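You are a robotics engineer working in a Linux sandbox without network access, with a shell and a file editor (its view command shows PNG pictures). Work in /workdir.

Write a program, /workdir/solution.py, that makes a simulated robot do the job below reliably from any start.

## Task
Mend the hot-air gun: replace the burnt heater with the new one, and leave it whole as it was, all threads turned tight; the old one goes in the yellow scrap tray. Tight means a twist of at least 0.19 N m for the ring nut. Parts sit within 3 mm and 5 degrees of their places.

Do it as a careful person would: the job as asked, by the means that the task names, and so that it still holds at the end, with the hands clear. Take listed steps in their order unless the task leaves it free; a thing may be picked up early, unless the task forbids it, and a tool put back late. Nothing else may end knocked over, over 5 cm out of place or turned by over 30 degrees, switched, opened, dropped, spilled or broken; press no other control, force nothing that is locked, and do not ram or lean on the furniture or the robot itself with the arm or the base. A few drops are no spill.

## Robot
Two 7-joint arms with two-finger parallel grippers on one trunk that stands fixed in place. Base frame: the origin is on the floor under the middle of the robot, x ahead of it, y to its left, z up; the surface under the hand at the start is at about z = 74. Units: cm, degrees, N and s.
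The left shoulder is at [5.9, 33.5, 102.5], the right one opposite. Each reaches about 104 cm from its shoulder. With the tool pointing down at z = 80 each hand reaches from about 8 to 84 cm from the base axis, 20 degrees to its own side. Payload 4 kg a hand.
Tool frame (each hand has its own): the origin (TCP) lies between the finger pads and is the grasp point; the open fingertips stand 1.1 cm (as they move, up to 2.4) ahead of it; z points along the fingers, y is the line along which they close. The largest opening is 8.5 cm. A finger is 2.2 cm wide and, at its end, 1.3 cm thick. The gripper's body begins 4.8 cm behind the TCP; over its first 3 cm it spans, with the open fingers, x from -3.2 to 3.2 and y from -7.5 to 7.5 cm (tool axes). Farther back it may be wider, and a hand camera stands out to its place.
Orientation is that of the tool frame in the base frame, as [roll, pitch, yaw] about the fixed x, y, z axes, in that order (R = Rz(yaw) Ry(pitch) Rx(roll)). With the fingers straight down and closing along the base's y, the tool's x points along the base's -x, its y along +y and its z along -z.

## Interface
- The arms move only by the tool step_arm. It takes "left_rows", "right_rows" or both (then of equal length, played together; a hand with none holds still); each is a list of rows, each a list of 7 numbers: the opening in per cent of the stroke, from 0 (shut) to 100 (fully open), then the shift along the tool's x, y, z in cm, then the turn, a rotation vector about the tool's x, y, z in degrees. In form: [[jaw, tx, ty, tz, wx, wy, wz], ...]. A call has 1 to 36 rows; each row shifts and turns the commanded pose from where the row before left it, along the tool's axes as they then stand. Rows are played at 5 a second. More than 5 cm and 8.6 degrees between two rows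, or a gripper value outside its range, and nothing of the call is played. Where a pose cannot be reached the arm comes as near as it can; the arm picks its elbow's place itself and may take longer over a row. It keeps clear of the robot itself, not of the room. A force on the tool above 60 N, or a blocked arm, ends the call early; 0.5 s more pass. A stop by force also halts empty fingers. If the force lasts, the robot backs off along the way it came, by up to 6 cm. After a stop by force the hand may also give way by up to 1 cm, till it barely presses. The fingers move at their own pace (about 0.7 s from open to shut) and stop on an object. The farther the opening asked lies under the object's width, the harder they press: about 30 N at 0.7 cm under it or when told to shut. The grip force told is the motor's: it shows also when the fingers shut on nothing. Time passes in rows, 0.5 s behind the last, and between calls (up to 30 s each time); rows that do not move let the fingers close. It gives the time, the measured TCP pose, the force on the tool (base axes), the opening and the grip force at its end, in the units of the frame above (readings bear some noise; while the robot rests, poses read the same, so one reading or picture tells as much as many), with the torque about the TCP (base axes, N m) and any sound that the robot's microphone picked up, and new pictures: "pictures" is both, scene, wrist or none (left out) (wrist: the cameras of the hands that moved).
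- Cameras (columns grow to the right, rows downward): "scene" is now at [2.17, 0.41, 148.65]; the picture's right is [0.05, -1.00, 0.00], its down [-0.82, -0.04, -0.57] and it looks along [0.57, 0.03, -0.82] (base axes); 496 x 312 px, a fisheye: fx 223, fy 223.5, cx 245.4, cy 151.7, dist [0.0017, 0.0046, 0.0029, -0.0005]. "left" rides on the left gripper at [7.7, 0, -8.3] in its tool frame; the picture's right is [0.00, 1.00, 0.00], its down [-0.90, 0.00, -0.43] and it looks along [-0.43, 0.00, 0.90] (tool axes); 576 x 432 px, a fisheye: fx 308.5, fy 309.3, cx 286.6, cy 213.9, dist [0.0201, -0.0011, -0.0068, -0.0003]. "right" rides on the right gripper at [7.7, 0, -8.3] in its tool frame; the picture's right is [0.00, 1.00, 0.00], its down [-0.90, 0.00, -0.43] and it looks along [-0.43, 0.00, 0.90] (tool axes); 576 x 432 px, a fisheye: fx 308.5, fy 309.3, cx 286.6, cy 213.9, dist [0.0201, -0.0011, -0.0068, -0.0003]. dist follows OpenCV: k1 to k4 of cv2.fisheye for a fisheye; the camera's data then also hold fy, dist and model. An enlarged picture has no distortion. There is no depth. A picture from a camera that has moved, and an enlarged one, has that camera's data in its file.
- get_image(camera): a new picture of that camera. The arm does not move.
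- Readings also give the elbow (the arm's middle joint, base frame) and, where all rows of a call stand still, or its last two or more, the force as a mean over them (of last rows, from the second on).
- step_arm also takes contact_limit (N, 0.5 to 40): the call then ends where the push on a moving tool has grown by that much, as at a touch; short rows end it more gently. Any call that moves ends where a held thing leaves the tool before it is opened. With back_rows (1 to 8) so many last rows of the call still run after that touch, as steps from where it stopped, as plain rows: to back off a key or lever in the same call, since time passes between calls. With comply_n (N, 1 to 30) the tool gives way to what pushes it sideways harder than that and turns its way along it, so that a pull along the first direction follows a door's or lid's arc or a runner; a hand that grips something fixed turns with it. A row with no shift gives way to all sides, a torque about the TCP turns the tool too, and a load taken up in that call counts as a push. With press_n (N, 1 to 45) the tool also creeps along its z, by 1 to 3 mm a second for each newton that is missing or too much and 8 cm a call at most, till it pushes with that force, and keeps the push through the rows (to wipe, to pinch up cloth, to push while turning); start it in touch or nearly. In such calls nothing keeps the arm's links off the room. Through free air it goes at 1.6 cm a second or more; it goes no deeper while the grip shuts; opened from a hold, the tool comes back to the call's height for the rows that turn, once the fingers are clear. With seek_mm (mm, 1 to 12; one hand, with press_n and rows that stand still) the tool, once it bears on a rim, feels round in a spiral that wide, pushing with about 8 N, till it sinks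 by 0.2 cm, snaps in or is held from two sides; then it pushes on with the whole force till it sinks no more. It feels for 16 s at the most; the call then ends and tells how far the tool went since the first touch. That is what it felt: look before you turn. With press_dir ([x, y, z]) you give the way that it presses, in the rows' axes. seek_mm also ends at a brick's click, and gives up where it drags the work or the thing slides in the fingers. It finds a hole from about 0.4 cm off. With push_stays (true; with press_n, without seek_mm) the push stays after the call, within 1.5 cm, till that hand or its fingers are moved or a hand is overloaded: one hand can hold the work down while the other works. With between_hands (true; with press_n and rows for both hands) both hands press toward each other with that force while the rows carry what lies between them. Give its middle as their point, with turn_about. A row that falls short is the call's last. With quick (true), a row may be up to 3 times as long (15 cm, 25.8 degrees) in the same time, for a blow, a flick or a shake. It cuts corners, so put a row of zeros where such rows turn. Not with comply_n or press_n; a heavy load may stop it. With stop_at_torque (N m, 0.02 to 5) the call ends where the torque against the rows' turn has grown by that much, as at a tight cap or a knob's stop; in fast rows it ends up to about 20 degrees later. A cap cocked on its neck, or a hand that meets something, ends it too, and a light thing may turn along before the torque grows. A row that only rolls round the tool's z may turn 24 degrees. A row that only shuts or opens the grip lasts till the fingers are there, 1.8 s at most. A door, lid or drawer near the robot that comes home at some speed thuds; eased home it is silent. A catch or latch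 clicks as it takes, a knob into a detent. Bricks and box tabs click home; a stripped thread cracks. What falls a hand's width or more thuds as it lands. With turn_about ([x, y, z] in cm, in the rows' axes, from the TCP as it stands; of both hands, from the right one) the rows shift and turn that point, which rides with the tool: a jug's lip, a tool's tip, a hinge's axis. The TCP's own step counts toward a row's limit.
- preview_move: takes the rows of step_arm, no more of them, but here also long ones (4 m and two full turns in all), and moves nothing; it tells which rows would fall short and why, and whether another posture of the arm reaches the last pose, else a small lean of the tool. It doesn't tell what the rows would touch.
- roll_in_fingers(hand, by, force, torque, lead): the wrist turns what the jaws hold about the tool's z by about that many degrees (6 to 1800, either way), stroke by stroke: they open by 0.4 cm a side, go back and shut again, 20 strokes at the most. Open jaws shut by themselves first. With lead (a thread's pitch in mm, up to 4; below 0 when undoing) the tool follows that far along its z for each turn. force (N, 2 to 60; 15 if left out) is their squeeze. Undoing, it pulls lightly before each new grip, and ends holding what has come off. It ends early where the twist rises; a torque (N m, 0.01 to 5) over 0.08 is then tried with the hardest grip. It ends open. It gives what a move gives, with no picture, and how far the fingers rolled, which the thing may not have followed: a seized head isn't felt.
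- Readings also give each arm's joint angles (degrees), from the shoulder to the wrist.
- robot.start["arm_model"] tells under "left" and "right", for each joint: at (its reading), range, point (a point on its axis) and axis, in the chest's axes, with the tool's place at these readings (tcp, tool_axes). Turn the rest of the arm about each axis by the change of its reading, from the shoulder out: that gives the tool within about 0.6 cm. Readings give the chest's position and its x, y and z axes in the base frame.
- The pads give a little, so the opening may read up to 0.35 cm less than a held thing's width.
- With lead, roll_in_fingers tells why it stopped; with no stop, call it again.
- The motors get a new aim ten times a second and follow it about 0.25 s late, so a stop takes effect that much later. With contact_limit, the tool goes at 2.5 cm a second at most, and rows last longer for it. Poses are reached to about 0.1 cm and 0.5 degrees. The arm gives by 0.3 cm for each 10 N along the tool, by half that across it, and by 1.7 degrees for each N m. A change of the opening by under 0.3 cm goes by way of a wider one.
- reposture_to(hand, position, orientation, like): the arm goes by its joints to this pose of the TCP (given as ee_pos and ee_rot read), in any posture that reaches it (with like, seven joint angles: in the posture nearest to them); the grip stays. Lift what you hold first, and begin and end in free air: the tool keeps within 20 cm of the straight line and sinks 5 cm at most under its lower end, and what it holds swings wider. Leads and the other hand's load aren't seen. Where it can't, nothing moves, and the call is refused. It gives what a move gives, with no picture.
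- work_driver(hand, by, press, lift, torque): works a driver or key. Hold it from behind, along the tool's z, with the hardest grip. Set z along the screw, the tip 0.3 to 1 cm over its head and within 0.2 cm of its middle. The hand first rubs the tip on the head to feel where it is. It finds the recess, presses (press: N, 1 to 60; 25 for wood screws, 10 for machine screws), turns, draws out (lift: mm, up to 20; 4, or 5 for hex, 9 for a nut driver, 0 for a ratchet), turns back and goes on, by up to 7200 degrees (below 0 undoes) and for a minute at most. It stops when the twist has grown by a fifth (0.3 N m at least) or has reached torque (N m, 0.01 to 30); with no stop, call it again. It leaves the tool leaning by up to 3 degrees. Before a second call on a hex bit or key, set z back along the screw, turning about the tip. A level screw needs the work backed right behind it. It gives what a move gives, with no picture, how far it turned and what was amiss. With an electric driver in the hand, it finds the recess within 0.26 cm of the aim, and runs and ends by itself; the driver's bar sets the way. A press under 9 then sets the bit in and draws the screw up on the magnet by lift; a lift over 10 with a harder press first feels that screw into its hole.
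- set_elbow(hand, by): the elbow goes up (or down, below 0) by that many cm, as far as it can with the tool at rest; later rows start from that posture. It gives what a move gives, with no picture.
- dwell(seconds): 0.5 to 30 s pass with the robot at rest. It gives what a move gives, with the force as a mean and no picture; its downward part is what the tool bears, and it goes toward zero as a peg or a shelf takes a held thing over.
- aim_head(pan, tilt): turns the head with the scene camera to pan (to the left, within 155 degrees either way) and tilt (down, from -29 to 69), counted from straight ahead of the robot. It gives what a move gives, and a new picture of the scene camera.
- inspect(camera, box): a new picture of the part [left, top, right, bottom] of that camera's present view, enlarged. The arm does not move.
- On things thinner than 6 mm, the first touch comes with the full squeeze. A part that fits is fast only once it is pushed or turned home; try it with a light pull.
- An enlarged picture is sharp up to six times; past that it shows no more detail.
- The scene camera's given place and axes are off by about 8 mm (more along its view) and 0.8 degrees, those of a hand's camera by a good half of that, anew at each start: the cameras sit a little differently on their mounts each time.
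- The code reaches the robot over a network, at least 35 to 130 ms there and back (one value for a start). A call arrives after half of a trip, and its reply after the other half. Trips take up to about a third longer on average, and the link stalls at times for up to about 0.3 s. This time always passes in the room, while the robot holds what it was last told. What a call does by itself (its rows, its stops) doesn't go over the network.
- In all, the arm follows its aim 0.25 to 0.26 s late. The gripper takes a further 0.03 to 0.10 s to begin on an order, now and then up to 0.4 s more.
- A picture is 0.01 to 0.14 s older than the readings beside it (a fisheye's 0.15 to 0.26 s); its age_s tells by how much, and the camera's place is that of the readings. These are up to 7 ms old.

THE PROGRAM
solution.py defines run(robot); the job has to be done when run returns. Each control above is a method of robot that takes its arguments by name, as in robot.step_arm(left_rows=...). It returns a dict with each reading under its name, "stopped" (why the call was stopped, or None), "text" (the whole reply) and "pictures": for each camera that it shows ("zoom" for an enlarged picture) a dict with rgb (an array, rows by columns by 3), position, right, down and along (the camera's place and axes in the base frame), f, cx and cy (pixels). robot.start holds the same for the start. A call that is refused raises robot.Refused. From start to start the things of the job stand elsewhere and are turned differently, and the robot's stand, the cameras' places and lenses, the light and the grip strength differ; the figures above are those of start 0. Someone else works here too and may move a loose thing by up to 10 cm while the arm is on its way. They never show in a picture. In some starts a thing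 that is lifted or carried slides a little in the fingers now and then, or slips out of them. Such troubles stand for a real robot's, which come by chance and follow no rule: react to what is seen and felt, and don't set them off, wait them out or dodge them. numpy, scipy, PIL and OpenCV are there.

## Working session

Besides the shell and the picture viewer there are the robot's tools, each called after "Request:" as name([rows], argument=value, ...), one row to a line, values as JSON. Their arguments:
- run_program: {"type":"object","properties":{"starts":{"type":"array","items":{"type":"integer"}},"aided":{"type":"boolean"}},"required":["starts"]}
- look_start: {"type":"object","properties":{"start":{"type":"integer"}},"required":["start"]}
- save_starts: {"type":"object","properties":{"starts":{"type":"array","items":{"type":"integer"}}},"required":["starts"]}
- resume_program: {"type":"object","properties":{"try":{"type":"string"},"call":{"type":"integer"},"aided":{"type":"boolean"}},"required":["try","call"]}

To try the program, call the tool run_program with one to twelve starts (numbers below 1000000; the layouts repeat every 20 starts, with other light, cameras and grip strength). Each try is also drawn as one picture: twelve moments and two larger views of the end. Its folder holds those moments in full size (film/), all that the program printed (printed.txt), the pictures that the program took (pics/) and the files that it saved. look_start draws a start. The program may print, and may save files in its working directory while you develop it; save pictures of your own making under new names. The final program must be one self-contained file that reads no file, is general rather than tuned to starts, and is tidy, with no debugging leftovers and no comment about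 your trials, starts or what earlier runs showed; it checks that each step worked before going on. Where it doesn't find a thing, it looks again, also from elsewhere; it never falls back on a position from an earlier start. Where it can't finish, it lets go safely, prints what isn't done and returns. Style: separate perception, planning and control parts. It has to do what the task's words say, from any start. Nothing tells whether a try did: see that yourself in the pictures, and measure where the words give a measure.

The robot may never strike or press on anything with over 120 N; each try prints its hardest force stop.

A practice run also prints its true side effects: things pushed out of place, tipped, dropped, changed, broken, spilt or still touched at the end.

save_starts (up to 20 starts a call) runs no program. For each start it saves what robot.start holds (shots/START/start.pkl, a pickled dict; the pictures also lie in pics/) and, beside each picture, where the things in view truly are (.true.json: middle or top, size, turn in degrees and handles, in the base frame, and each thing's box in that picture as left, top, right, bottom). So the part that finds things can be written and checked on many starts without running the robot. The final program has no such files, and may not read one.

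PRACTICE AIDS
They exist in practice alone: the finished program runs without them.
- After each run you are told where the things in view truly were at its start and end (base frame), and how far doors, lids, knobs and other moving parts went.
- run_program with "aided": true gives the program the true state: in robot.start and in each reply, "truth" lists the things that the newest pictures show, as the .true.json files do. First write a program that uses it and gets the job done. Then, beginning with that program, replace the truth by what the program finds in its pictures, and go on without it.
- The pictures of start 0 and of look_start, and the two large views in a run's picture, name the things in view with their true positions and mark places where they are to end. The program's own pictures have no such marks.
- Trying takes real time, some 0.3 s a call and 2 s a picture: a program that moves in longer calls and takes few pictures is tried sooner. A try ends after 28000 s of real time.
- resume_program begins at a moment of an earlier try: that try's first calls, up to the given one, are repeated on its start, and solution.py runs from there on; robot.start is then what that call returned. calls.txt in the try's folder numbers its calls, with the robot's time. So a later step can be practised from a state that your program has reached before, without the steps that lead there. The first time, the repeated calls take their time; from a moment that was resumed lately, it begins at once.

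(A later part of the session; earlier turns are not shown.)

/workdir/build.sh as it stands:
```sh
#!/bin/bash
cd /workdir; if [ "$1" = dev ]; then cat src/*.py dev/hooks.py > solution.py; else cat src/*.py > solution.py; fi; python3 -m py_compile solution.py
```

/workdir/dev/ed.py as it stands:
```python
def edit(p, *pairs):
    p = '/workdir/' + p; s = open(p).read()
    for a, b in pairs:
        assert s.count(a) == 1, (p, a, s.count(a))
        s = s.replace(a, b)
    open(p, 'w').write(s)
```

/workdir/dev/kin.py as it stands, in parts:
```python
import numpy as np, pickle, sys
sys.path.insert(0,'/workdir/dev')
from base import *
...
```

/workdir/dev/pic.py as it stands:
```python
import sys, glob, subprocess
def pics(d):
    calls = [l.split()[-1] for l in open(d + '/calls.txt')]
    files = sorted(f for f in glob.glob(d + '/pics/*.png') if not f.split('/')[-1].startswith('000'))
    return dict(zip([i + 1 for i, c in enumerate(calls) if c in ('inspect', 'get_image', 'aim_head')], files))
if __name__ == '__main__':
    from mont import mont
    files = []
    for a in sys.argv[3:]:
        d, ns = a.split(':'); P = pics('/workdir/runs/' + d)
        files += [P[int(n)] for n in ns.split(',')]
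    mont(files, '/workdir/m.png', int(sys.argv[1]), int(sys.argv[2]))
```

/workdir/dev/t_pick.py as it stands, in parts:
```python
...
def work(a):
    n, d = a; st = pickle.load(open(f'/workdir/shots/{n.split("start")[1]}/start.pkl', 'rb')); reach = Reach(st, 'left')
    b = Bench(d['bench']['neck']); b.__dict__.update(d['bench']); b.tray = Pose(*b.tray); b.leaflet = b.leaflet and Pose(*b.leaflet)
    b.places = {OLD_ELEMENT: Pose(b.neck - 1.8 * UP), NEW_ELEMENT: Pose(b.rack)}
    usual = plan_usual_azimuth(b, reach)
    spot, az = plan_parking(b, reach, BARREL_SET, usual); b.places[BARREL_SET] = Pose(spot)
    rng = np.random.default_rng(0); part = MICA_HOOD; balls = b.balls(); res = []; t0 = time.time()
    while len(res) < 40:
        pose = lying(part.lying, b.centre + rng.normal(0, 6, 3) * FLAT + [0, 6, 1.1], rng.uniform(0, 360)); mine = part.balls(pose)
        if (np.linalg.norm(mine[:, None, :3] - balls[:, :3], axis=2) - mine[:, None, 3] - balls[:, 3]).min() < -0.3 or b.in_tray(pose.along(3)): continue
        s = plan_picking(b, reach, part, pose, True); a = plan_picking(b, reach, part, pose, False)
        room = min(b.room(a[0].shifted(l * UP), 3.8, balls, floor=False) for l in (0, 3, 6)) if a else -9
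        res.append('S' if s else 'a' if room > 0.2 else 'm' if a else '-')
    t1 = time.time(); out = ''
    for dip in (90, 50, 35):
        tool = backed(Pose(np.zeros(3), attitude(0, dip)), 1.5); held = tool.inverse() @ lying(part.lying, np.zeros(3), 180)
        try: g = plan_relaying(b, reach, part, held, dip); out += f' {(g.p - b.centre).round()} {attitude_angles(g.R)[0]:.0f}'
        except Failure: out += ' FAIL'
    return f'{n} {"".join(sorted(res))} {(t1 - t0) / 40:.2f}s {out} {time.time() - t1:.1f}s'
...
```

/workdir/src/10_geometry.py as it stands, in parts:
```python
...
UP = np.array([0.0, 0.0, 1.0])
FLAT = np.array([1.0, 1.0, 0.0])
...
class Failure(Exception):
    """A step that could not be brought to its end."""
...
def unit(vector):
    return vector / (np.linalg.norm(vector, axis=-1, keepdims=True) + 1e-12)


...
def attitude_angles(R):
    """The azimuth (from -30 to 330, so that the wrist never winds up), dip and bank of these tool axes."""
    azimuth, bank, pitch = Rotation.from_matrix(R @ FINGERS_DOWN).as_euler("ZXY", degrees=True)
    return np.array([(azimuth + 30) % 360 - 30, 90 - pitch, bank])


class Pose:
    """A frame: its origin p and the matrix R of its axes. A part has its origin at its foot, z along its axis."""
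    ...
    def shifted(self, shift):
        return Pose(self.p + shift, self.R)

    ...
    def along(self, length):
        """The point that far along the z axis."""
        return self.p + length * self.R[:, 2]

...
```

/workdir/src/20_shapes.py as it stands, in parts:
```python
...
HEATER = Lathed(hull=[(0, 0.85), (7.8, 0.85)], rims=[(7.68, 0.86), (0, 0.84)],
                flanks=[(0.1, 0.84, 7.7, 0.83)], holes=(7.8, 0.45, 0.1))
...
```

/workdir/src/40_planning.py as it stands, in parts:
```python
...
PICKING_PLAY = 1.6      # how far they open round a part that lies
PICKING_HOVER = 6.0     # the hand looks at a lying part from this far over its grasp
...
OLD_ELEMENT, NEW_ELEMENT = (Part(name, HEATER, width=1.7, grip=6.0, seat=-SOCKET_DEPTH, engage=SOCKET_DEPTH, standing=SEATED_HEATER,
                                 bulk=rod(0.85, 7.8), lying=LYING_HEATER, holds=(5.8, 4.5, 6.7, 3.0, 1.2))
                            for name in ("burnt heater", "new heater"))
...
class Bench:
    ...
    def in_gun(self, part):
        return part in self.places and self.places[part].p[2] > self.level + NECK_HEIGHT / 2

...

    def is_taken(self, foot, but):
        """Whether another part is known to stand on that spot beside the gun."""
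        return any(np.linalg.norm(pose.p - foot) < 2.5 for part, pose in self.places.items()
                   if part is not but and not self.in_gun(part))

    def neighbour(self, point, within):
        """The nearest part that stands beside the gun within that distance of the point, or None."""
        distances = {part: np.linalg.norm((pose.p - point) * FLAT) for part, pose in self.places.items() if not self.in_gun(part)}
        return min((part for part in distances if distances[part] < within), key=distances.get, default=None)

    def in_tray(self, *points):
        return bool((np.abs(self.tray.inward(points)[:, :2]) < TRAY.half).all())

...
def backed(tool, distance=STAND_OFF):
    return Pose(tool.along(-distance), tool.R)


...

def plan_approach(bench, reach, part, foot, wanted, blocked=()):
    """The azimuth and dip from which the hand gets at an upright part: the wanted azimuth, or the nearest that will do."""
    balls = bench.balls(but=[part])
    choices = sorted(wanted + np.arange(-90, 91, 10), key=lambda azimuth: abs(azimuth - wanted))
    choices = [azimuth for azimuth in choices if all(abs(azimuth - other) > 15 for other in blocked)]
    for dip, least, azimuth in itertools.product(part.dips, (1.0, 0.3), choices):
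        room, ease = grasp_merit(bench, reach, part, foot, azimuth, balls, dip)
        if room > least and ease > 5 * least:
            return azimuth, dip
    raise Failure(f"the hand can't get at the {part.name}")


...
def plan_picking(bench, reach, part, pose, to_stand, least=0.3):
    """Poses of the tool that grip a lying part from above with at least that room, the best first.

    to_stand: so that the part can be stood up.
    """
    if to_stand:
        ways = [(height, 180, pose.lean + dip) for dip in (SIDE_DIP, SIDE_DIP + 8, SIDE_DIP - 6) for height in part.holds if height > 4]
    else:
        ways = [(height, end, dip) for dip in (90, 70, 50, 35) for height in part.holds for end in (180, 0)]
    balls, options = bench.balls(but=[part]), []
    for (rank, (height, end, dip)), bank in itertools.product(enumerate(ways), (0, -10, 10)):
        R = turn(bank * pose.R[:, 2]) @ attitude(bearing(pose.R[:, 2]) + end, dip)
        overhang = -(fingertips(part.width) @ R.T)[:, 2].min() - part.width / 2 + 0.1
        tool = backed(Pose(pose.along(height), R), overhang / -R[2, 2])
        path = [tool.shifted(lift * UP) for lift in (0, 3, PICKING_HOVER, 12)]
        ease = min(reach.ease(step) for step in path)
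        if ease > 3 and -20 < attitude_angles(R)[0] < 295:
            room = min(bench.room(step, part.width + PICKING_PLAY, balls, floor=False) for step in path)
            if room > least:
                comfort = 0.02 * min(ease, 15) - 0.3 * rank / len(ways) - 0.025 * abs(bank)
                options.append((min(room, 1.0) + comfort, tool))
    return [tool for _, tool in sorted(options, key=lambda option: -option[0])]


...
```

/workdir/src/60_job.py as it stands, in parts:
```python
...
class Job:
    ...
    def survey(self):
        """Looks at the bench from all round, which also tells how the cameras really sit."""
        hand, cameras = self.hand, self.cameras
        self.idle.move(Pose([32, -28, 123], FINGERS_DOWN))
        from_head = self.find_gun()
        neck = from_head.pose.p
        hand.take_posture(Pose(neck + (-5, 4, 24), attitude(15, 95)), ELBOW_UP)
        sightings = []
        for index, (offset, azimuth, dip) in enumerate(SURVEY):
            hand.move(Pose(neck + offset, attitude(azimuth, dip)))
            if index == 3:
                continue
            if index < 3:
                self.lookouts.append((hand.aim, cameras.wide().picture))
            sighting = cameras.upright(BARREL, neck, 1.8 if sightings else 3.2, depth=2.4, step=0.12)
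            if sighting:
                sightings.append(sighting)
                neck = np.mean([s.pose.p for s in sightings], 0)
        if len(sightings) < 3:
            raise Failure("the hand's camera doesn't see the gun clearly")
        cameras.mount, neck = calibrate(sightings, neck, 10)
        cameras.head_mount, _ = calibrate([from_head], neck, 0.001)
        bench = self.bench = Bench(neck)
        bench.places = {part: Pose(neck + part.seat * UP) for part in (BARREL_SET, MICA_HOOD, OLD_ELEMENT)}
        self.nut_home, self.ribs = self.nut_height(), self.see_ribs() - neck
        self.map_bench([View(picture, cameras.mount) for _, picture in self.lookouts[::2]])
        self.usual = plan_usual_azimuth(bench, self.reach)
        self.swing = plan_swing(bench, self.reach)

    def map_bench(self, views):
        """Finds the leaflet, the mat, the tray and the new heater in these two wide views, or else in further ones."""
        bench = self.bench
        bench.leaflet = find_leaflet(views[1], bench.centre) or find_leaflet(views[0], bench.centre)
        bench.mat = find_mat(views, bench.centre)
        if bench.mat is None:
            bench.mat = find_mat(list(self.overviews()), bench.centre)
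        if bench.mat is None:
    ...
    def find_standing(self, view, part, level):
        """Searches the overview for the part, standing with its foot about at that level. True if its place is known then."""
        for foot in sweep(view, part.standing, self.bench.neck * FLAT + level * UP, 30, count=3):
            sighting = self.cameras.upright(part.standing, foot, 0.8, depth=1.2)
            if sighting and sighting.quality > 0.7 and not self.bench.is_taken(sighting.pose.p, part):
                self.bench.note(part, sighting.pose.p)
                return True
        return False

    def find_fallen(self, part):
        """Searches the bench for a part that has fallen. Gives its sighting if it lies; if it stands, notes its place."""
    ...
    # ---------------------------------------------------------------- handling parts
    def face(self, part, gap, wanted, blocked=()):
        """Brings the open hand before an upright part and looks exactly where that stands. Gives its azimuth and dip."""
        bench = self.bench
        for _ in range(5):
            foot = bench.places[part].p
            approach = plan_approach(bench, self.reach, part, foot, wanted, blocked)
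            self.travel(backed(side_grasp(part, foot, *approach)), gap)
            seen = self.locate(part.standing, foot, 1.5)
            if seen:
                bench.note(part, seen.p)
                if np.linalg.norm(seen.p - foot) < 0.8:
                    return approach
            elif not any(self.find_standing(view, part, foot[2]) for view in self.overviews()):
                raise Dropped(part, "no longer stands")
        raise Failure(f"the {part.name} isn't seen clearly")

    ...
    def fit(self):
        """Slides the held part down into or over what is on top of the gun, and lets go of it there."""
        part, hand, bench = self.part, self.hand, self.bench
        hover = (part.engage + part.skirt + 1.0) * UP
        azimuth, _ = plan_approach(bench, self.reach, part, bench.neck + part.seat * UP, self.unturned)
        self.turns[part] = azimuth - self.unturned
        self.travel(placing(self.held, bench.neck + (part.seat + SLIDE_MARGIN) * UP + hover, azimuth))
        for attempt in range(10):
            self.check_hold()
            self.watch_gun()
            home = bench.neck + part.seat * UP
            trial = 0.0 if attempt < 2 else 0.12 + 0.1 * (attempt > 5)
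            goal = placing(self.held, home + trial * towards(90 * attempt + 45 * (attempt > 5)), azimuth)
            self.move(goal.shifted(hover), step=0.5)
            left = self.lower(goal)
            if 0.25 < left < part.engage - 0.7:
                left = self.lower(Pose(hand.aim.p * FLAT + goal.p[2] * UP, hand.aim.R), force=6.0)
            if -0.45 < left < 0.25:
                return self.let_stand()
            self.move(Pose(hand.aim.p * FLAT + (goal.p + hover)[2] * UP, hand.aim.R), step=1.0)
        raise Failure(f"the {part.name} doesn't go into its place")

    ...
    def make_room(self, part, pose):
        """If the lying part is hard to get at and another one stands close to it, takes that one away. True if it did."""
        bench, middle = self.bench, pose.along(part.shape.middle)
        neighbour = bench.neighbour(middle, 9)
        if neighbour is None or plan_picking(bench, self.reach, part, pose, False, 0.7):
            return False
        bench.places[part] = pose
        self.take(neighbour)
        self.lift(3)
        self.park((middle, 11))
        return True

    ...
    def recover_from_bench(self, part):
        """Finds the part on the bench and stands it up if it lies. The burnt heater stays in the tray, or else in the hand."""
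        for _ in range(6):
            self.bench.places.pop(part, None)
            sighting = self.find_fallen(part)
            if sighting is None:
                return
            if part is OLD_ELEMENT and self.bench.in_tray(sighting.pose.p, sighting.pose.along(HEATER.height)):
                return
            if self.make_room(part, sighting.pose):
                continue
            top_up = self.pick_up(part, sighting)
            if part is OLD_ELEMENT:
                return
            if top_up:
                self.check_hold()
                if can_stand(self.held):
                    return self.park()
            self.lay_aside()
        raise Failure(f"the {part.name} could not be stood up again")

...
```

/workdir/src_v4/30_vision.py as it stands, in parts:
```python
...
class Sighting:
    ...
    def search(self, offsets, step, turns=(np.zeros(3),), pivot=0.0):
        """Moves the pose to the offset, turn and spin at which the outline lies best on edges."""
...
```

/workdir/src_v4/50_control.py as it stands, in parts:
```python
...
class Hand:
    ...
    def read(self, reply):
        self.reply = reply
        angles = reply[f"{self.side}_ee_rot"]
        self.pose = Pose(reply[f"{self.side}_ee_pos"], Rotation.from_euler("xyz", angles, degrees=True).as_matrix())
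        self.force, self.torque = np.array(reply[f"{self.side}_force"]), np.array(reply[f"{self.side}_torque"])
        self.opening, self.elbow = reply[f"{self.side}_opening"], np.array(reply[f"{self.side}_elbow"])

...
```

```bash
cd /workdir; cat > /tmp/e.py <<'E'
import sys; sys.path.insert(0,'/workdir/dev')
from ed import edit
edit('src/40_planning.py',
('''    def neighbour(self, point, within):
        """The nearest part that stands beside the gun within that distance of the point, or None."""
        distances = {part: np.linalg.norm((pose.p - point) * FLAT) for part, pose in self.places.items() if not self.in_gun(part)}
        return min((part for part in distances if distances[part] < within), key=distances.get, default=None)
''','''    def neighbour(self, point, within, but):
        """The nearest other part that stands beside the gun within that distance of the point, or None."""
        distances = {part: np.linalg.norm((pose.p - point) * FLAT) for part, pose in self.places.items()
                     if part is not but and not self.in_gun(part)}
        return min((part for part in distances if distances[part] < within), key=distances.get, default=None)
'''),
('''    def is_taken(self, foot, but):
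        """Whether another part is known to stand on that spot beside the gun."""
        return any(np.linalg.norm(pose.p - foot) < 2.5 for part, pose in self.places.items()
                   if part is not but and not self.in_gun(part))

''',''),
('''def plan_approach(bench, reach, part, foot, wanted, blocked=()):
    """The azimuth and dip from which the hand gets at an upright part: the wanted azimuth, or the nearest that will do."""
''','''def plan_approach(bench, reach, part, foot, wanted, blocked=(), rooms=(1.0, 0.3)):
    """The azimuth and dip from which the hand gets at an upright part, or None: the wanted azimuth, or the nearest that will do."""
'''),
('''itertools.product(part.dips, (1.0, 0.3), choices)''','''itertools.product(part.dips, rooms, choices)'''),
('''            return azimuth, dip
    raise Failure(f"the hand can't get at the {part.name}")
''','''            return azimuth, dip
    return None
'''),
('''        tool = backed(Pose(pose.along(height), R), overhang / -R[2, 2])
        path = [tool.shifted(lift * UP) for lift in (0, 3, PICKING_HOVER, 12)]
        ease = min(reach.ease(step) for step in path)
        if ease > 3 and -20 < attitude_angles(R)[0] < 295:
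            room = min(bench.room(step, part.width + PICKING_PLAY, balls, floor=False) for step in path)
            if room > least:
                comfort = 0.02 * min(ease, 15) - 0.3 * rank / len(ways) - 0.025 * abs(bank)
                options.append((min(room, 1.0) + comfort, tool))
''','''        centred = backed(Pose(pose.along(height), R), overhang / -R[2, 2])
        lifts = np.array([0, 3, PICKING_HOVER, 12])[:, None] * UP
        ease = min(reach.ease(centred.shifted(lift)) for lift in lifts)
        if ease < 3 or not -20 < attitude_angles(R)[0] < 295:
            continue
        for aside in (0,) if to_stand else (0, -0.6, 0.6, -1.2, 1.2):
            tool = centred.shifted(aside * unit(R[:, 1] * FLAT))
            room = min(bench.room(tool.shifted(lift), part.width + PICKING_PLAY, balls, floor=False) for lift in lifts)
            if room > least:
                comfort = 0.02 * min(ease, 15) - 0.3 * rank / len(ways) - 0.025 * abs(bank) - 0.5 * abs(aside)
                options.append((min(room, 1.0) + comfort, tool))
            if room > 0.7:
                break
'''))
edit('src/60_job.py',
('''not self.bench.is_taken(sighting.pose.p, part)''','''not self.bench.neighbour(sighting.pose.p, 2, but=part)'''),
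('''    def face(self, part, gap, wanted, blocked=()):''','''    def approach(self, part, foot, wanted, blocked=()):
        """The azimuth and dip for an upright part; where there is no clear way to it, one that may brush something."""
        for rooms in ((1.0, 0.3), (-0.2, -0.7)):
            approach = plan_approach(self.bench, self.reach, part, foot, wanted, blocked, rooms)
            if approach:
                return approach
        raise Failure(f"the hand can't get at the {part.name}")

    def face(self, part, gap, wanted, blocked=()):'''),
('''            approach = plan_approach(bench, self.reach, part, foot, wanted, blocked)
''','''            approach = self.approach(part, foot, wanted, blocked)
'''),
('''azimuth, _ = plan_approach(bench, self.reach, part, bench.neck''','''azimuth, _ = self.approach(part, bench.neck'''),
('''        """If the lying part is hard to get at and another one stands close to it, takes that one away. True if it did."""
        bench, middle = self.bench, pose.along(part.shape.middle)
        neighbour = bench.neighbour(middle, 9)
        if neighbour is None or plan_picking(bench, self.reach, part, pose, False, 0.7):
            return False
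''','''        """Takes away another part that stands close to this one, which is at that pose. True if there was one."""
        bench, middle = self.bench, pose.along(part.shape.middle)
        neighbour = bench.neighbour(middle, 9, but=part)
        if neighbour is None:
            return False
'''),
('''        for _ in range(6):
            self.bench.places.pop(part, None)
            sighting = self.find_fallen(part)
            if sighting is None:
                return
            if part is OLD_ELEMENT and self.bench.in_tray(sighting.pose.p, sighting.pose.along(HEATER.height)):
                return
            if self.make_room(part, sighting.pose):
                continue
''','''        bench = self.bench
        for _ in range(6):
            bench.places.pop(part, None)
            sighting = self.find_fallen(part)
            if sighting is None:
                if not plan_approach(bench, self.reach, part, bench.places[part].p, self.usual):
                    self.make_room(part, bench.places[part])
                return
            pose = sighting.pose
            if part is OLD_ELEMENT and bench.in_tray(pose.p, pose.along(HEATER.height)):
                return
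            if not plan_picking(bench, self.reach, part, pose, False, 0.7) and self.make_room(part, pose):
                continue
'''))
E
python3 /tmp/e.py; cd dev; sed -i 's/a = plan_picking(b, reach, part, pose, False)/a = plan_picking(b, reach, part, pose, False, -1.2)/; s/g = plan_relaying(b, reach, part, held, dip)/g = next(plan_relaying(b, reach, part, held, dip))/' t_pick.py; python3 t_pick.py
```

```text
027_start0 --SSSSSSSSSSSSSaaaaaaaaaaaaaaaammmmmmmmm 0.97s  [ -6. -13.   3.] 90 [ -5. -13.   2.] 30 [ 6. 25.  1.] 90 1.4s
027_start1 --SSSSSSSSSSSSaaaaaaaaaaaaaaaaaammmmmmmm 1.07s  [  6. -14.   3.] 60 [  6. -13.   2.] 60 [-3. 25.  1.] 90 0.8s
027_start13 --SSSSSSSSSaaaaaaaaaaaaaaaaaaammmmmmmmmm 0.95s  [  5. -13.   3.] 60 [  5. -13.   2.] 60 [-1. 25.  1.] 90 0.8s
027_start18 ---SSSSSSSSSSSSSaaaaaaaaaaaaaaaaaaaammmm 1.11s  [  6. -13.   3.] 60 [ -4. -13.   2.] 30 [-11.  27.   1.] 90 1.1s
027_start2 --SSSSSSSSSSSaaaaaaaaaaaaaaammmmmmmmmmmm 1.10s  [ -6. -14.   3.] 30 [-10. -11.   2.] 90 [-7. 25.  1.] 60 1.7s
027_start3 --SSSSSSSSSSSSSSaaaaaaaaaaaaaaaammmmmmmm 1.06s  [  6. -14.   3.] 60 [  6. -13.   2.] 60 [  7. -12.   2.] 60 0.7s
027_start4 --SSSSSSSSaaaaaaaaaaaaaaaaaaaaammmmmmmmm 0.92s  [ 0. 24.  2.] 30 [ 4. 25.  1.] 60 [ 6. 25.  1.] 90 2.9s
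027_start5 --SSSSSSSSSSaaaaaaaaaaaaaaaaaammmmmmmmmm 1.24s  [ -6. -13.   3.] 30 [-11.  -8.   2.] 90 [-3. 25.  1.] 90 1.2s
027_start7 -SSSSSSSSSSSaaaaaaaaaaaaaaaammmmmmmmmmmm 1.03s  [ -6. -14.   3.] 90 [ -5. -13.   2.] 30 [ -6. -14.   2.] 30 0.9s
027_start8 --SSSSSSSaaaaaaaaaaaaaaaaaaaaaammmmmmmmm 0.94s  [ -2. -15.   3.] 30 [-2. 25.  1.] 90 [-2. 25.  1.] 90 1.0s
```

```bash
cd /workdir; ./build.sh; cp solution.py keep/plain_033.py; ./build.sh dev
```

```text
(no output)
```

Request:
run_program(starts=[74,75,76,77,78,79,80,81,82,83,84,85])

```text
start 74: the program ran to its end; ended at 437 s after 266 calls; force stops 0; side effects: none; picture: runs/033_start74/film.png
truly, at the start (base frame, cm): new heater middle [45.3, 4.5, 79.2], turned -90.0 degrees; steel barrel middle [53.3, -7.5, 92.4], turned -90.0 degrees; air nozzle middle [53.3, -7.5, 97.0], turned -90.0 degrees; ring nut middle [53.3, -7.5, 89.0], turned -90.0 degrees; scrap yellow top [62.7, -8.3, 75.3], turned 100.0 degrees; hot-air gun handle middle [53.3, -7.5, 82.0], turned -90.0 degrees; hot-air gun board middle [52.3, -7.5, 76.5], turned -90.0 degrees; yellow scrap tray middle [62.7, -8.3, 76.1], turned 100.0 degrees
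truly, at the end (base frame, cm): mica hood middle [53.3, -7.5, 91.7], turned -79.0 degrees; steel barrel middle [54.7, 2.9, 78.7], turned -89.0 degrees; heat shield ring middle [54.7, 2.9, 75.6], turned -83.0 degrees; air nozzle middle [54.7, 2.9, 83.3], turned -89.0 degrees; ring nut middle [54.6, 3.0, 76.2], turned 31.0 degrees; burnt heater middle [62.1, -10.3, 77.1], turned 4.0 degrees; scrap yellow top [62.7, -8.3, 75.3], turned 100.0 degrees; hot-air gun handle middle [53.3, -7.5, 82.0], turned -90.0 degrees; hot-air gun board middle [52.3, -7.5, 76.5], turned -90.0 degrees; yellow scrap tray middle [62.7, -8.3, 76.1], turned 100.0 degrees; hot-air gun leaflet middle [86.2, 3.8, 87.3], turned -96.0 degrees
Stopped: the barrel doesn't go into its place. Not done: put the barrel back; turn the ring nut tight.

start 75: the program ran to its end; ended at 503 s after 258 calls; force stops 0; side effects: none; picture: runs/033_start75/film.png
truly, at the start (base frame, cm): new heater middle [40.3, 14.5, 79.2], turned -90.0 degrees; steel barrel middle [48.3, 2.5, 92.4], turned -90.0 degrees; air nozzle middle [48.3, 2.5, 97.0], turned -90.0 degrees; ring nut middle [48.3, 2.5, 89.0], turned -90.0 degrees; scrap yellow top [39.7, -10.3, 75.3], turned -90.0 degrees; hot-air gun handle middle [48.3, 2.5, 82.0], turned -90.0 degrees; yellow scrap tray middle [39.7, -10.3, 76.1], turned -90.0 degrees; hot-air gun board middle [47.3, 2.5, 76.5], turned -90.0 degrees
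truly, at the end (base frame, cm): new heater middle [48.3, 2.5, 90.7], turned -92.0 degrees; steel barrel middle [48.3, 2.5, 92.5], turned -89.0 degrees; heat shield ring middle [48.3, 2.5, 89.3], turned -89.0 degrees; air nozzle middle [48.3, 2.5, 97.0], turned -89.0 degrees; ring nut middle [48.3, 2.5, 89.0], turned 26.0 degrees; burnt heater middle [39.4, -10.4, 76.2], turned 1.0 degrees; scrap yellow top [39.7, -10.3, 75.3], turned -90.0 degrees; hot-air gun handle middle [48.3, 2.5, 82.0], turned -92.0 degrees; hot-air gun board middle [47.3, 2.5, 76.5], turned -90.0 degrees; hot-air gun leaflet middle [78.1, 28.8, 87.3], turned -97.0 degrees
The gun is mended.

start 76: the program ran to its end; ended at 539 s after 247 calls; force stops 0; side effects: none; picture: runs/033_start76/film.png
truly, at the start (base frame, cm): new heater middle [45.3, 4.5, 79.2], turned -90.0 degrees; steel barrel middle [53.3, -7.5, 92.4], turned -90.0 degrees; air nozzle middle [53.3, -7.5, 97.0], turned -90.0 degrees; ring nut middle [53.3, -7.5, 89.0], turned -90.0 degrees; scrap yellow top [42.2, -8.8, 75.3], turned 112.0 degrees; hot-air gun handle middle [53.3, -7.5, 82.0], turned -90.0 degrees; yellow scrap tray middle [42.2, -8.8, 76.1], turned 112.0 degrees
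truly, at the end (base frame, cm): new heater middle [53.3, -7.5, 90.7], turned -94.0 degrees; mica hood middle [53.3, -7.5, 91.7], turned -92.0 degrees; steel barrel middle [53.3, -7.4, 92.4], turned -92.0 degrees; heat shield ring middle [53.4, -7.5, 89.3], turned -97.0 degrees; air nozzle middle [53.3, -7.4, 97.0], turned -92.0 degrees; ring nut middle [53.3, -7.5, 89.0], turned 26.0 degrees; burnt heater middle [42.0, -8.8, 76.2], turned 23.0 degrees; scrap yellow top [42.2, -8.8, 75.3], turned 112.0 degrees; hot-air gun handle middle [53.3, -7.5, 82.0], turned -92.0 degrees; hot-air gun board middle [52.3, -7.5, 76.5], turned -90.0 degrees; yellow scrap tray middle [42.2, -8.8, 76.1], turned 112.0 degrees; hot-air gun leaflet middle [85.5, 5.4, 87.3], turned -87.0 degrees
The gun is mended.

start 77: the program ran to its end; ended at 540 s after 254 calls; force stops 0; side effects: none; picture: runs/033_start77/film.png
truly, at the start (base frame, cm): new heater middle [50.3, 14.5, 79.2], turned -90.0 degrees; steel barrel middle [58.3, 2.5, 92.4], turned -90.0 degrees; air nozzle middle [58.3, 2.5, 97.0], turned -90.0 degrees; ring nut middle [58.3, 2.5, 89.0], turned -90.0 degrees; scrap yellow top [45.8, 6.8, 75.3], turned -14.0 degrees; yellow scrap tray middle [45.8, 6.8, 76.1], turned -14.0 degrees
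truly, at the end (base frame, cm): new heater middle [58.3, 2.5, 90.7], turned -90.0 degrees; mica hood middle [58.3, 2.5, 91.7], turned -92.0 degrees; steel barrel middle [58.3, 2.5, 92.4], turned -91.0 degrees; heat shield ring middle [58.3, 2.4, 89.3], turned -89.0 degrees; air nozzle middle [58.3, 2.5, 97.0], turned -91.0 degrees; ring nut middle [58.3, 2.5, 89.0], turned 28.0 degrees; burnt heater middle [45.9, 6.6, 76.2], turned -103.0 degrees; scrap yellow top [45.8, 6.8, 75.3], turned -14.0 degrees; hot-air gun handle middle [58.3, 2.5, 82.0], turned -91.0 degrees; yellow scrap tray middle [45.8, 6.8, 76.1], turned -14.0 degrees; hot-air gun board middle [57.3, 2.5, 76.5], turned -90.0 degrees; hot-air gun leaflet middle [87.8, 29.0, 87.3], turned -77.0 degrees
The gun is mended.

start 78: the program ran to its end; ended at 588 s after 276 calls; force stops 0; side effects: none; picture: runs/033_start78/film.png
truly, at the start (base frame, cm): new heater middle [40.3, 9.5, 79.2], turned -90.0 degrees; steel barrel middle [48.3, -2.5, 92.4], turned -90.0 degrees; air nozzle middle [48.3, -2.5, 97.0], turned -90.0 degrees; ring nut middle [48.3, -2.5, 89.0], turned -90.0 degrees; scrap yellow top [49.7, 9.1, 75.3], turned -178.0 degrees; hot-air gun handle middle [48.3, -2.5, 82.0], turned -90.0 degrees; yellow scrap tray middle [49.7, 9.1, 76.1], turned -178.0 degrees; hot-air gun board middle [47.3, -2.5, 76.5], turned -90.0 degrees
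truly, at the end (base frame, cm): new heater middle [48.3, -2.5, 90.7], turned -92.0 degrees; mica hood middle [48.3, -2.5, 91.7], turned -88.0 degrees; steel barrel middle [48.4, -2.5, 92.4], turned -87.0 degrees; heat shield ring middle [48.4, -2.5, 89.3], turned -75.0 degrees; air nozzle middle [48.4, -2.5, 97.0], turned -87.0 degrees; ring nut middle [48.3, -2.5, 89.0], turned 0.0 degrees; burnt heater middle [49.7, 9.6, 76.1], turned -87.0 degrees; scrap yellow top [49.7, 9.1, 75.3], turned -178.0 degrees; hot-air gun handle middle [48.3, -2.5, 82.0], turned -92.0 degrees; yellow scrap tray middle [49.7, 9.1, 76.1], turned -178.0 degrees; hot-air gun board middle [47.3, -2.5, 76.5], turned -90.0 degrees; hot-air gun leaflet middle [75.8, 18.0, 87.3], turned -97.0 degrees
The gun is mended.

start 79: the program ran to its end; ended at 616 s after 292 calls; force stops 0; side effects: none; picture: runs/033_start79/film.png
truly, at the start (base frame, cm): new heater middle [50.3, 14.5, 79.2], turned -90.0 degrees; steel barrel middle [58.3, 2.5, 92.4], turned -90.0 degrees; air nozzle middle [58.3, 2.5, 97.0], turned -90.0 degrees; ring nut middle [58.3, 2.5, 89.0], turned -90.0 degrees; scrap yellow top [61.9, 12.4, 75.3], turned -8.0 degrees; hot-air gun handle middle [58.3, 2.5, 82.0], turned -90.0 degrees; yellow scrap tray middle [61.9, 12.4, 76.1], turned -8.0 degrees; hot-air gun board middle [57.3, 2.5, 76.5], turned -90.0 degrees
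truly, at the end (base frame, cm): new heater middle [58.4, 2.5, 90.7], turned -94.0 degrees; mica hood middle [58.4, 2.5, 91.7], turned -87.0 degrees; steel barrel middle [58.4, 2.5, 92.5], turned -91.0 degrees; heat shield ring middle [58.4, 2.5, 89.3], turned -105.0 degrees; air nozzle middle [58.4, 2.5, 97.0], turned -91.0 degrees; ring nut middle [58.3, 2.5, 89.0], turned 15.0 degrees; burnt heater middle [63.2, 12.5, 76.1], turned -99.0 degrees; scrap yellow top [61.9, 12.4, 75.3], turned -8.0 degrees; hot-air gun handle middle [58.3, 2.5, 82.0], turned -92.0 degrees; yellow scrap tray middle [61.9, 12.4, 76.1], turned -8.0 degrees; hot-air gun board middle [57.3, 2.5, 76.5], turned -90.0 degrees; hot-air gun leaflet middle [89.8, 22.3, 87.3], turned -94.0 degrees
The gun is mended.

start 80: the program ran to its end; ended at 530 s after 261 calls; force stops 0; side effects: none; picture: runs/033_start80/film.png
truly, at the start (base frame, cm): new heater middle [45.3, 9.5, 79.2], turned -90.0 degrees; steel barrel middle [53.3, -2.5, 92.4], turned -90.0 degrees; air nozzle middle [53.3, -2.5, 97.0], turned -90.0 degrees; ring nut middle [53.3, -2.5, 89.0], turned -90.0 degrees; scrap yellow top [40.4, -0.2, 75.3], turned -38.0 degrees; hot-air gun handle middle [53.3, -2.5, 82.0], turned -90.0 degrees; yellow scrap tray middle [40.4, -0.2, 76.1], turned -38.0 degrees
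truly, at the end (base frame, cm): new heater middle [53.3, -2.5, 90.7], turned -92.0 degrees; mica hood middle [53.3, -2.5, 91.7], turned -92.0 degrees; steel barrel middle [53.3, -2.5, 92.4], turned -93.0 degrees; heat shield ring middle [53.3, -2.5, 89.3], turned -93.0 degrees; air nozzle middle [53.3, -2.5, 97.0], turned -93.0 degrees; ring nut middle [53.3, -2.5, 89.0], turned 29.0 degrees; burnt heater middle [40.3, -0.2, 76.2], turned 53.0 degrees; scrap yellow top [40.4, -0.2, 75.3], turned -38.0 degrees; hot-air gun handle middle [53.3, -2.5, 82.0], turned -92.0 degrees; yellow scrap tray middle [40.4, -0.2, 76.1], turned -38.0 degrees; hot-air gun board middle [52.3, -2.5, 76.5], turned -90.0 degrees; hot-air gun leaflet middle [82.0, 16.3, 87.3], turned -83.0 degrees
The gun is mended.

start 81: the program ran to its end; ended at 567 s after 280 calls; force stops 0; side effects: none; picture: runs/033_start81/film.png
truly, at the start (base frame, cm): new heater middle [40.3, 9.5, 79.2], turned -90.0 degrees; steel barrel middle [48.3, -2.5, 92.4], turned -90.0 degrees; air nozzle middle [48.3, -2.5, 97.0], turned -90.0 degrees; ring nut middle [48.3, -2.5, 89.0], turned -90.0 degrees; scrap yellow top [39.7, -15.3, 75.3], turned -90.0 degrees; hot-air gun handle middle [48.3, -2.5, 82.0], turned -90.0 degrees; hot-air gun board middle [47.3, -2.5, 76.5], turned -90.0 degrees; hot-air gun leaflet middle [76.5, 12.2, 87.3], turned -83.0 degrees
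truly, at the end (base frame, cm): steel barrel middle [48.3, -2.5, 92.4], turned -85.0 degrees; heat shield ring middle [48.4, -2.5, 89.3], turned -85.0 degrees; air nozzle middle [48.3, -2.5, 97.0], turned -85.0 degrees; ring nut middle [48.3, -2.5, 89.0], turned 30.0 degrees; burnt heater middle [39.9, -15.4, 76.2], turned -180.0 degrees; scrap yellow top [39.7, -15.3, 75.3], turned -90.0 degrees; hot-air gun handle middle [48.3, -2.5, 82.0], turned -92.0 degrees; hot-air gun board middle [47.3, -2.5, 76.5], turned -90.0 degrees; hot-air gun leaflet middle [76.5, 12.2, 87.3], turned -83.0 degrees
The gun is mended.

start 82: the program ran to its end; ended at 536 s after 249 calls; force stops 0; side effects: none; picture: runs/033_start82/film.png
truly, at the start (base frame, cm): new heater middle [45.3, 4.5, 79.2], turned -90.0 degrees; steel barrel middle [53.3, -7.5, 92.4], turned -90.0 degrees; air nozzle middle [53.3, -7.5, 97.0], turned -90.0 degrees; ring nut middle [53.3, -7.5, 89.0], turned -90.0 degrees; scrap yellow top [42.3, -5.9, 75.3], turned -176.0 degrees
truly, at the end (base frame, cm): new heater middle [53.3, -7.5, 90.7], turned -91.0 degrees; steel barrel middle [53.4, -7.5, 92.4], turned -89.0 degrees; heat shield ring middle [53.4, -7.5, 89.3], turned -89.0 degrees; air nozzle middle [53.4, -7.5, 97.0], turned -89.0 degrees; ring nut middle [53.3, -7.5, 89.0], turned 27.0 degrees; burnt heater middle [42.2, -5.6, 76.2], turned -86.0 degrees; scrap yellow top [42.3, -5.9, 75.3], turned -176.0 degrees; hot-air gun handle middle [53.3, -7.5, 82.0], turned -92.0 degrees; yellow scrap tray middle [42.3, -5.9, 76.1], turned -176.0 degrees; hot-air gun board middle [52.3, -7.5, 76.5], turned -90.0 degrees; hot-air gun leaflet middle [82.5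, 8.5, 87.3], turned -86.0 degrees
The gun is mended.

start 83: the program ran to its end; ended at 511 s after 247 calls; force stops 0; side effects: none; picture: runs/033_start83/film.png
truly, at the start (base frame, cm): new heater middle [45.3, 14.5, 79.2], turned -90.0 degrees; steel barrel middle [53.3, 2.5, 92.4], turned -90.0 degrees; air nozzle middle [53.3, 2.5, 97.0], turned -90.0 degrees; ring nut middle [53.3, 2.5, 89.0], turned -90.0 degrees; scrap yellow top [44.7, -10.3, 75.3], turned -90.0 degrees; hot-air gun handle middle [53.3, 2.5, 82.0], turned -90.0 degrees; yellow scrap tray middle [44.7, -10.3, 76.1], turned -90.0 degrees
truly, at the end (base frame, cm): new heater middle [53.3, 2.5, 90.7], turned -93.0 degrees; steel barrel middle [53.4, 2.5, 92.4], turned -89.0 degrees; heat shield ring middle [53.4, 2.5, 89.3], turned -89.0 degrees; air nozzle middle [53.4, 2.5, 97.0], turned -89.0 degrees; ring nut middle [53.3, 2.5, 89.0], turned 26.0 degrees; burnt heater middle [44.6, -10.2, 76.2], turned 0.0 degrees; scrap yellow top [44.7, -10.3, 75.3], turned -90.0 degrees; hot-air gun handle middle [53.3, 2.5, 82.0], turned -92.0 degrees; hot-air gun board middle [52.3, 2.5, 76.5], turned -90.0 degrees; hot-air gun leaflet middle [82.3, 29.3, 87.3], turned -80.0 degrees
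The gun is mended.

start 84: the program ran to its end; ended at 521 s after 248 calls; force stops 0; side effects: none; picture: runs/033_start84/film.png
truly, at the start (base frame, cm): new heater middle [55.3, 9.5, 79.2], turned -90.0 degrees; steel barrel middle [63.3, -2.5, 92.4], turned -90.0 degrees; air nozzle middle [63.3, -2.5, 97.0], turned -90.0 degrees; ring nut middle [63.3, -2.5, 89.0], turned -90.0 degrees; scrap yellow top [54.7, -15.3, 75.3], turned -90.0 degrees; yellow scrap tray middle [54.7, -15.3, 76.1], turned -90.0 degrees; hot-air gun handle middle [63.3, -2.5, 82.0], turned -90.0 degrees
truly, at the end (base frame, cm): steel barrel middle [63.3, -2.5, 92.4], turned -93.0 degrees; heat shield ring middle [63.3, -2.5, 89.3], turned -98.0 degrees; air nozzle middle [63.3, -2.5, 97.0], turned -93.0 degrees; ring nut middle [63.3, -2.5, 89.0], turned 31.0 degrees; burnt heater middle [55.0, -15.5, 76.1], turned -179.0 degrees; scrap yellow top [54.7, -15.3, 75.3], turned -90.0 degrees; hot-air gun handle middle [63.3, -2.5, 82.0], turned -92.0 degrees; hot-air gun board middle [62.3, -2.5, 76.5], turned -90.0 degrees; hot-air gun leaflet middle [91.3, 19.1, 87.3], turned -89.0 degrees
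The gun is mended.

start 85: the program ran to its end; ended at 550 s after 248 calls; force stops 0; side effects: none; picture: runs/033_start85/film.png
truly, at the start (base frame, cm): new heater middle [45.3, 4.5, 79.2], turned -90.0 degrees; steel barrel middle [53.3, -7.5, 92.4], turned -90.0 degrees; air nozzle middle [53.3, -7.5, 97.0], turned -90.0 degrees; ring nut middle [53.3, -7.5, 89.0], turned -90.0 degrees; scrap yellow top [62.2, -6.7, 75.3], turned 81.0 degrees; hot-air gun handle middle [53.3, -7.5, 82.0], turned -90.0 degrees; hot-air gun board middle [52.3, -7.5, 76.5], turned -90.0 degrees
truly, at the end (base frame, cm): new heater middle [53.3, -7.5, 90.7], turned -92.0 degrees; mica hood middle [53.4, -7.5, 91.7], turned -84.0 degrees; steel barrel middle [53.3, -7.5, 92.4], turned -81.0 degrees; heat shield ring middle [53.4, -7.5, 89.3], turned -83.0 degrees; air nozzle middle [53.3, -7.5, 97.0], turned -81.0 degrees; ring nut middle [53.3, -7.5, 89.0], turned 28.0 degrees; burnt heater middle [62.9, -5.6, 76.1], turned 172.0 degrees; scrap yellow top [62.2, -6.7, 75.3], turned 81.0 degrees; hot-air gun handle middle [53.3, -7.5, 82.0], turned -92.0 degrees; hot-air gun board middle [52.3, -7.5, 76.5], turned -90.0 degrees; yellow scrap tray middle [62.2, -6.7, 76.1], turned 81.0 degrees; hot-air gun leaflet middle [84.2, 16.3, 87.3], turned -100.0 degrees
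The gun is mended.
```

```bash
cd /workdir; sed -E 's/ q \[.*//; s/array//g; s/ +/ /g' runs/033_start74/log.txt | grep -v '  ribs\| ribs \[' | awk '/\] park/{c++} c>=2' | cut -c1-170 | head -120
```

```text
[116 256] park [62.18 10.62 81.86] [88. 21. 1.]
[118 259] see new heater at [53.29 -7.58 86.83] lean 0.3 q 1.00 off [-0.05 -0.08 -0.01]
[119 259] fused new heater at [53.29 -7.51 86.87] lean 0.2 q2 0.94 by [0. 0.07 0.04]
[121 265] take [53.44 -6.71 93.14] [88. 20. 0.]
[123 266] held new heater at [53.29 -7.66 90.17] lean 0.4 q 0.89 grip [-0.11 -0.04 0.93] slid [-0.13 -0.07 0.11]
[124 266] fused new heater at [53.3 -7.54 90.31] lean 0.3 q2 0.87 by [0.01 0.12 0.15]
[127 273] held new heater at [61.87 -6.55 87.73] lean 50.2 q 0.85 grip [-0.1 -0.03 0.92] slid [-0.09 0.02 0.16]
[128 273] tray (([62.79, -8.73, 74.91]), 101, 0.62) None
[130 282] !step_arm row 10 contact [63.51, -11.11, 80.47] [0.0, -0.3, 0.5] 1.67
[131 282] lower 0.83
[134 286] tray_is_filled True
[134 286] discard [ 63.58 -11.04 94.52] [100. 70. 10.]
[137 289] see hot-air gun handle at [53.24 -7.67 88.56] lean 0.2 q 0.80 off [-0.05 -0.16 -0.07]
[138 289] fused hot-air gun handle at [53.23 -7.58 88.67] lean 0.7 q2 0.70 by [-0.01 0.08 0.1 ]
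[140 292] see new heater at [45.26 4.42 75.36] lean 0.3 q 0.98 off [-0.06 -0.04 0.03]
[142 297] take [45.19 4.48 81.3 ] [88. 20. -0.]
[144 298] held new heater at [45.31 4.34 78.31] lean 0.9 q 0.89 grip [-0.03 -0.03 0.04] slid [-0.1 -0.1 0.04]
[146 301] held new heater at [53.34 -7.86 91.1 ] lean 0.9 q 0.91 grip [-0.04 -0.04 0.06] slid [-0.01 -0. 0.01]
[147 301] fused new heater at [53.36 -7.75 91.25] lean 1.0 q2 0.82 by [0.02 0.11 0.15]
[150 306] !step_arm row 9 contact [53.15, -7.54, 92.78] [1.6, 0.2, 0.2] 1.63
[151 306] lower 0.03
[154 310] see new heater at [53.23 -7.52 86.89] lean 0.3 q 0.94 off [-0.06 -0.03 0.02]
[155 310] fused new heater at [53.23 -7.51 86.9 ] lean 0.4 q2 0.77 by [0.01 0.02 0. ]
[155 310] fit [53.34 -0.99 95.25] [88. 20. -0.]
[157 313] see mica hood at [61.91 4.24 74.89] lean 0.3 q 0.98 off [ 0.03 -0.01 0.04]
[159 319] take [61.87 3.98 79.22] [88. 20. 0.]
[161 320] held mica hood at [61.73 4.54 77.75] lean 0.3 q 0.75 grip [-0.23 -0.02 -0.42] slid [-0.21 -0.04 -0.15]
[163 324] held mica hood at [52.99 -7.74 97.25] lean 0.3 q 0.84 grip [-0.23 -0.02 -0.41] slid [-0.01 -0. 0.01]
[164 324] fused mica hood at [53. -7.67 97.5 ] lean 0.6 q2 0.82 by [0. 0.08 0.25]
[167 331] !step_arm row 19 contact [53.09, -8.01, 92.9] [0.5, 0.6, 1.3] 2.1
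[168 332] lower 0.04
[171 335] see mica hood at [53.12 -7.66 88.5 ] lean 0.3 q 0.97 off [-0.03 -0.2 -0.18]
[172 335] fused mica hood at [53.13 -7.54 88.65] lean 0.2 q2 0.79 by [0. 0.13 0.15]
[172 335] fit [53.33 -1.57 95.3 ] [88. 20. -0.]
[174 338] see steel barrel at [54.68 2.85 74.91] lean 0.7 q 0.93 off [-0.01 0.05 0.02]
[176 344] take [54.74 2.68 79.41] [88. 20. 0.]
[178 345] held steel barrel at [54.76 2.68 77.86] lean 0.6 q 0.90 grip [-0.06 -0.03 -0.34] slid [-0.07 -0.05 -0.1 ]
[180 349] held steel barrel at [52.94 -7.59 98.37] lean 0.6 q 0.89 grip [-0.06 -0.03 -0.33] slid [-0.01 -0. 0. ]
[181 349] fused steel barrel at [52.94 -7.59 98.47] lean 1.0 q2 0.70 by [-0. -0.01 0.09]
[184 354] !step_arm row 8 contact [53.15, -7.96, 98.95] [0.5, 0.1, 0.3] 2.65
[185 354] lower 5.86
[187 356] held steel barrel at [53.18 -7.49 96.77] lean 0.5 q 0.88 grip [-0.06 -0.03 -0.33] slid [-0.09 -0. 0.03]
[188 356] fused steel barrel at [53.18 -7.49 96.83] lean 0.3 q2 0.77 by [0. 0. 0.07]
[191 360] !step_arm row 8 contact [53.13, -7.9, 98.95] [-0.2, 0.3, 1.2] 2.65
[192 360] lower 5.84
[194 362] held steel barrel at [52.97 -7.65 96.93] lean 0.5 q 0.89 grip [-0.06 -0.03 -0.33] slid [-0.06 -0. 0.03]
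[195 362] fused steel barrel at [52.97 -7.65 97.01] lean 0.2 q2 0.71 by [-0. 0.01 0.08]
[198 365] !step_arm row 7 contact [52.93, -7.92, 99.31] [0.0, -0.6, 0.1] 2.65
[199 366] lower 6.23
[201 367] held steel barrel at [52.89 -7.77 96.76] lean 0.5 q 0.89 grip [-0.06 -0.03 -0.34] slid [-0.07 0. 0.03]
[202 367] fused steel barrel at [52.88 -7.76 96.83] lean 0.2 q2 0.73 by [-0. 0. 0.07]
[205 371] !step_arm row 8 contact [53.08, -7.95, 98.95] [0.2, 0.6, 0.1] 2.65
[206 372] lower 5.85
[208 373] held steel barrel at [53.1 -7.65 96.7 ] lean 0.5 q 0.90 grip [-0.06 -0.03 -0.33] slid [-0.06 -0. 0.03]
[209 373] fused steel barrel at [53.1 -7.64 96.8 ] lean 0.1 q2 0.72 by [-0. 0. 0.1]
[212 377] !step_arm row 8 contact [53.07, -8.01, 98.99] [0.6, 0.2, 1.4] 2.65
[213 378] lower 5.92
[215 379] held steel barrel at [53.03 -7.6 96.75] lean 0.5 q 0.89 grip [-0.06 -0.03 -0.34] slid [-0.09 -0. 0.04]
[216 379] fused steel barrel at [53.03 -7.6 96.85] lean 0.2 q2 0.72 by [ 0. -0. 0.1]
[219 383] !step_arm row 8 contact [53.22, -7.81, 98.98] [0.7, -0.2, 0.3] 2.65
[220 384] lower 5.91
[222 385] held steel barrel at [53.2 -7.36 96.63] lean 0.5 q 0.89 grip [-0.06 -0.03 -0.34] slid [-0.09 -0. 0.03]
[223 385] fused steel barrel at [53.2 -7.36 96.7 ] lean 0.3 q2 0.71 by [-0. 0. 0.07]
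[226 389] !step_arm row 8 contact [53.05, -8.05, 99.01] [0.2, 0.8, 0.1] 2.65
[227 390] lower 5.88
[229 392] held steel barrel at [52.84 -7.72 96.64] lean 0.5 q 0.89 grip [-0.06 -0.03 -0.34] slid [-0.07 0. 0.02]
[230 392] fused steel barrel at [52.84 -7.73 96.74] lean 0.1 q2 0.72 by [-0. -0.01 0.1 ]
[233 395] !step_arm row 7 contact [53.2, -8.14, 99.28] [-0.2, 0.2, 0.1] 2.65
[234 396] lower 6.21
[236 397] held steel barrel at [53.24 -7.72 96.71] lean 0.5 q 0.89 grip [-0.06 -0.03 -0.34] slid [-0.09 -0. 0.03]
[237 397] fused steel barrel at [53.24 -7.72 96.79] lean 0.2 q2 0.72 by [0. 0. 0.08]
[240 401] !step_arm row 8 contact [53.21, -7.93, 98.97] [-1.0, -0.3, 0.0] 2.65
[241 402] lower 5.88
[243 403] held steel barrel at [53.05 -7.58 96.87] lean 0.5 q 0.91 grip [-0.06 -0.03 -0.34] slid [-0.07 0. 0.03]
[244 403] fused steel barrel at [53.06 -7.57 96.96] lean 0.2 q2 0.71 by [0. 0.01 0.09]
[247 407] !step_arm row 7 contact [52.9, -7.73, 99.32] [0.1, -1.0, 0.7] 2.65
[248 408] lower 6.24
[249 409] Traceback (most recent call last):
[ File "solution.py", line 2009, in h
[ try: g()
[ ~^^
[ File "solution.py", line 1920, in <lambda>
[ ("put the barrel back", lambda: self.install(BARREL_SET)),
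[ ~~~~~~~~~~~~^^^^^^^^^^^^
[ File "solution.py", line 1875, in install
[ self.fit()
[ ~~~~~~~~^^
[ File "solution.py", line 1975, in g
[ r = f(self, *a, **k); after(self, r, *a, **k); return r
[ File "solution.py", line 1583, in fit
[ raise Failure(f"the {part.name} doesn't go into its place")
[ <run_path>.Failure: the barrel doesn't go into its place
[ 
Stopped: the barrel doesn't go into its place. Not done: put the barrel back; turn the ring nut tight.
[249 409] can_stand True
[251 415] held steel barrel at [54.49 3.13 79.11] lean 0.5 q 0.87 grip [-0.06 -0.03 -0.34] slid [-0.08 0. 0.04]
[253 419] !step_arm row 9 contact [54.65, 2.58, 79.39] [0.4, -0.5, 0.6] 2.65
[254 419] lower -0.09
[257 422] see steel barrel at [54.6 2.72 74.92] lean 0.7 q 0.92 off [-0.11 -0.14 0.07]
[257 422] park [54.98 9.17 81.74] [88. 20. -0.]
[260 427] end {}
```

```bash
cd /workdir; python3 - <<'E'
import glob,re
for f in sorted(glob.glob('runs/02[0689]_*/log.txt')+glob.glob('runs/03*/log.txt')):
    L=open(f).read().split('\n'); cur=[]; out=[]
    for l in L:
        m=re.search(r'\] lower (\S+)',l)
        if m: cur.append(m[1])
        if re.search(r'\] (take|park|discard) ',l): cur=[]
        if '] fit ' in l: out.append(' '.join(cur)); cur=[]
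    if any(' ' in o for o in out) or cur: print(f[5:-8], ' | '.join(out), '||', ' '.join(cur))
E
```

```text
020_start17  || -0.1
020_start18 -0.14 | -0.11 | 1.27 -0.11 || 
020_start31 1.67 1.7 0.04 | 0.06 | 0.05 || 
020_start40 -0.03 | -0.06 | 2.09 -0.03 || 
026_start65 0.07 | 0.11 | 5.93 5.9 0.03 || 
026_start71 0.13 | 0.12 | 1.01 0.09 || 
026_start72  || 3.96
029_start1 1.73 0.07 | 6.13 0.14 | 5.95 0.04 || 
030_start5  || -0.12
031_start4 1.78 -0.04 | -0.06 | -0.05 || 
031_start5  || -0.66
031_start7  || 3.66 3.51 3.65 3.62 3.63
031_start9 1.52 -0.12 || 2.5 2.43 2.41 2.5 2.53
032_start18 -0.04 | -0.01 | 5.83 5.84 -0.02 || 
032_start9 -0.1 || 2.29 2.5 2.47 2.37
033_start77 0.05 | 0.11 | 6.3 0.08 || 
033_start79 -0.16 | -0.16 | 0.72 -0.13 || 
```

```bash
cd /workdir/dev; python3 pic.py 4 420 033_start74:171,172,187,188,180,181,154,155; sed -n '/survey mount/p' ../runs/033_start74/log.txt | cut -c1-300
```

```text
[21 28] survey mount [-0.25 -0.1  -0.1   0.33 -0.17 -0.02] neck [53.24 -7.53 88.64] head [ 0.21 -0.03  0.58 -0.65 -0.11  0.38] leaflet (np.float64(22.1), 173) usual 88 swing (58, 108) spots 545 76
```

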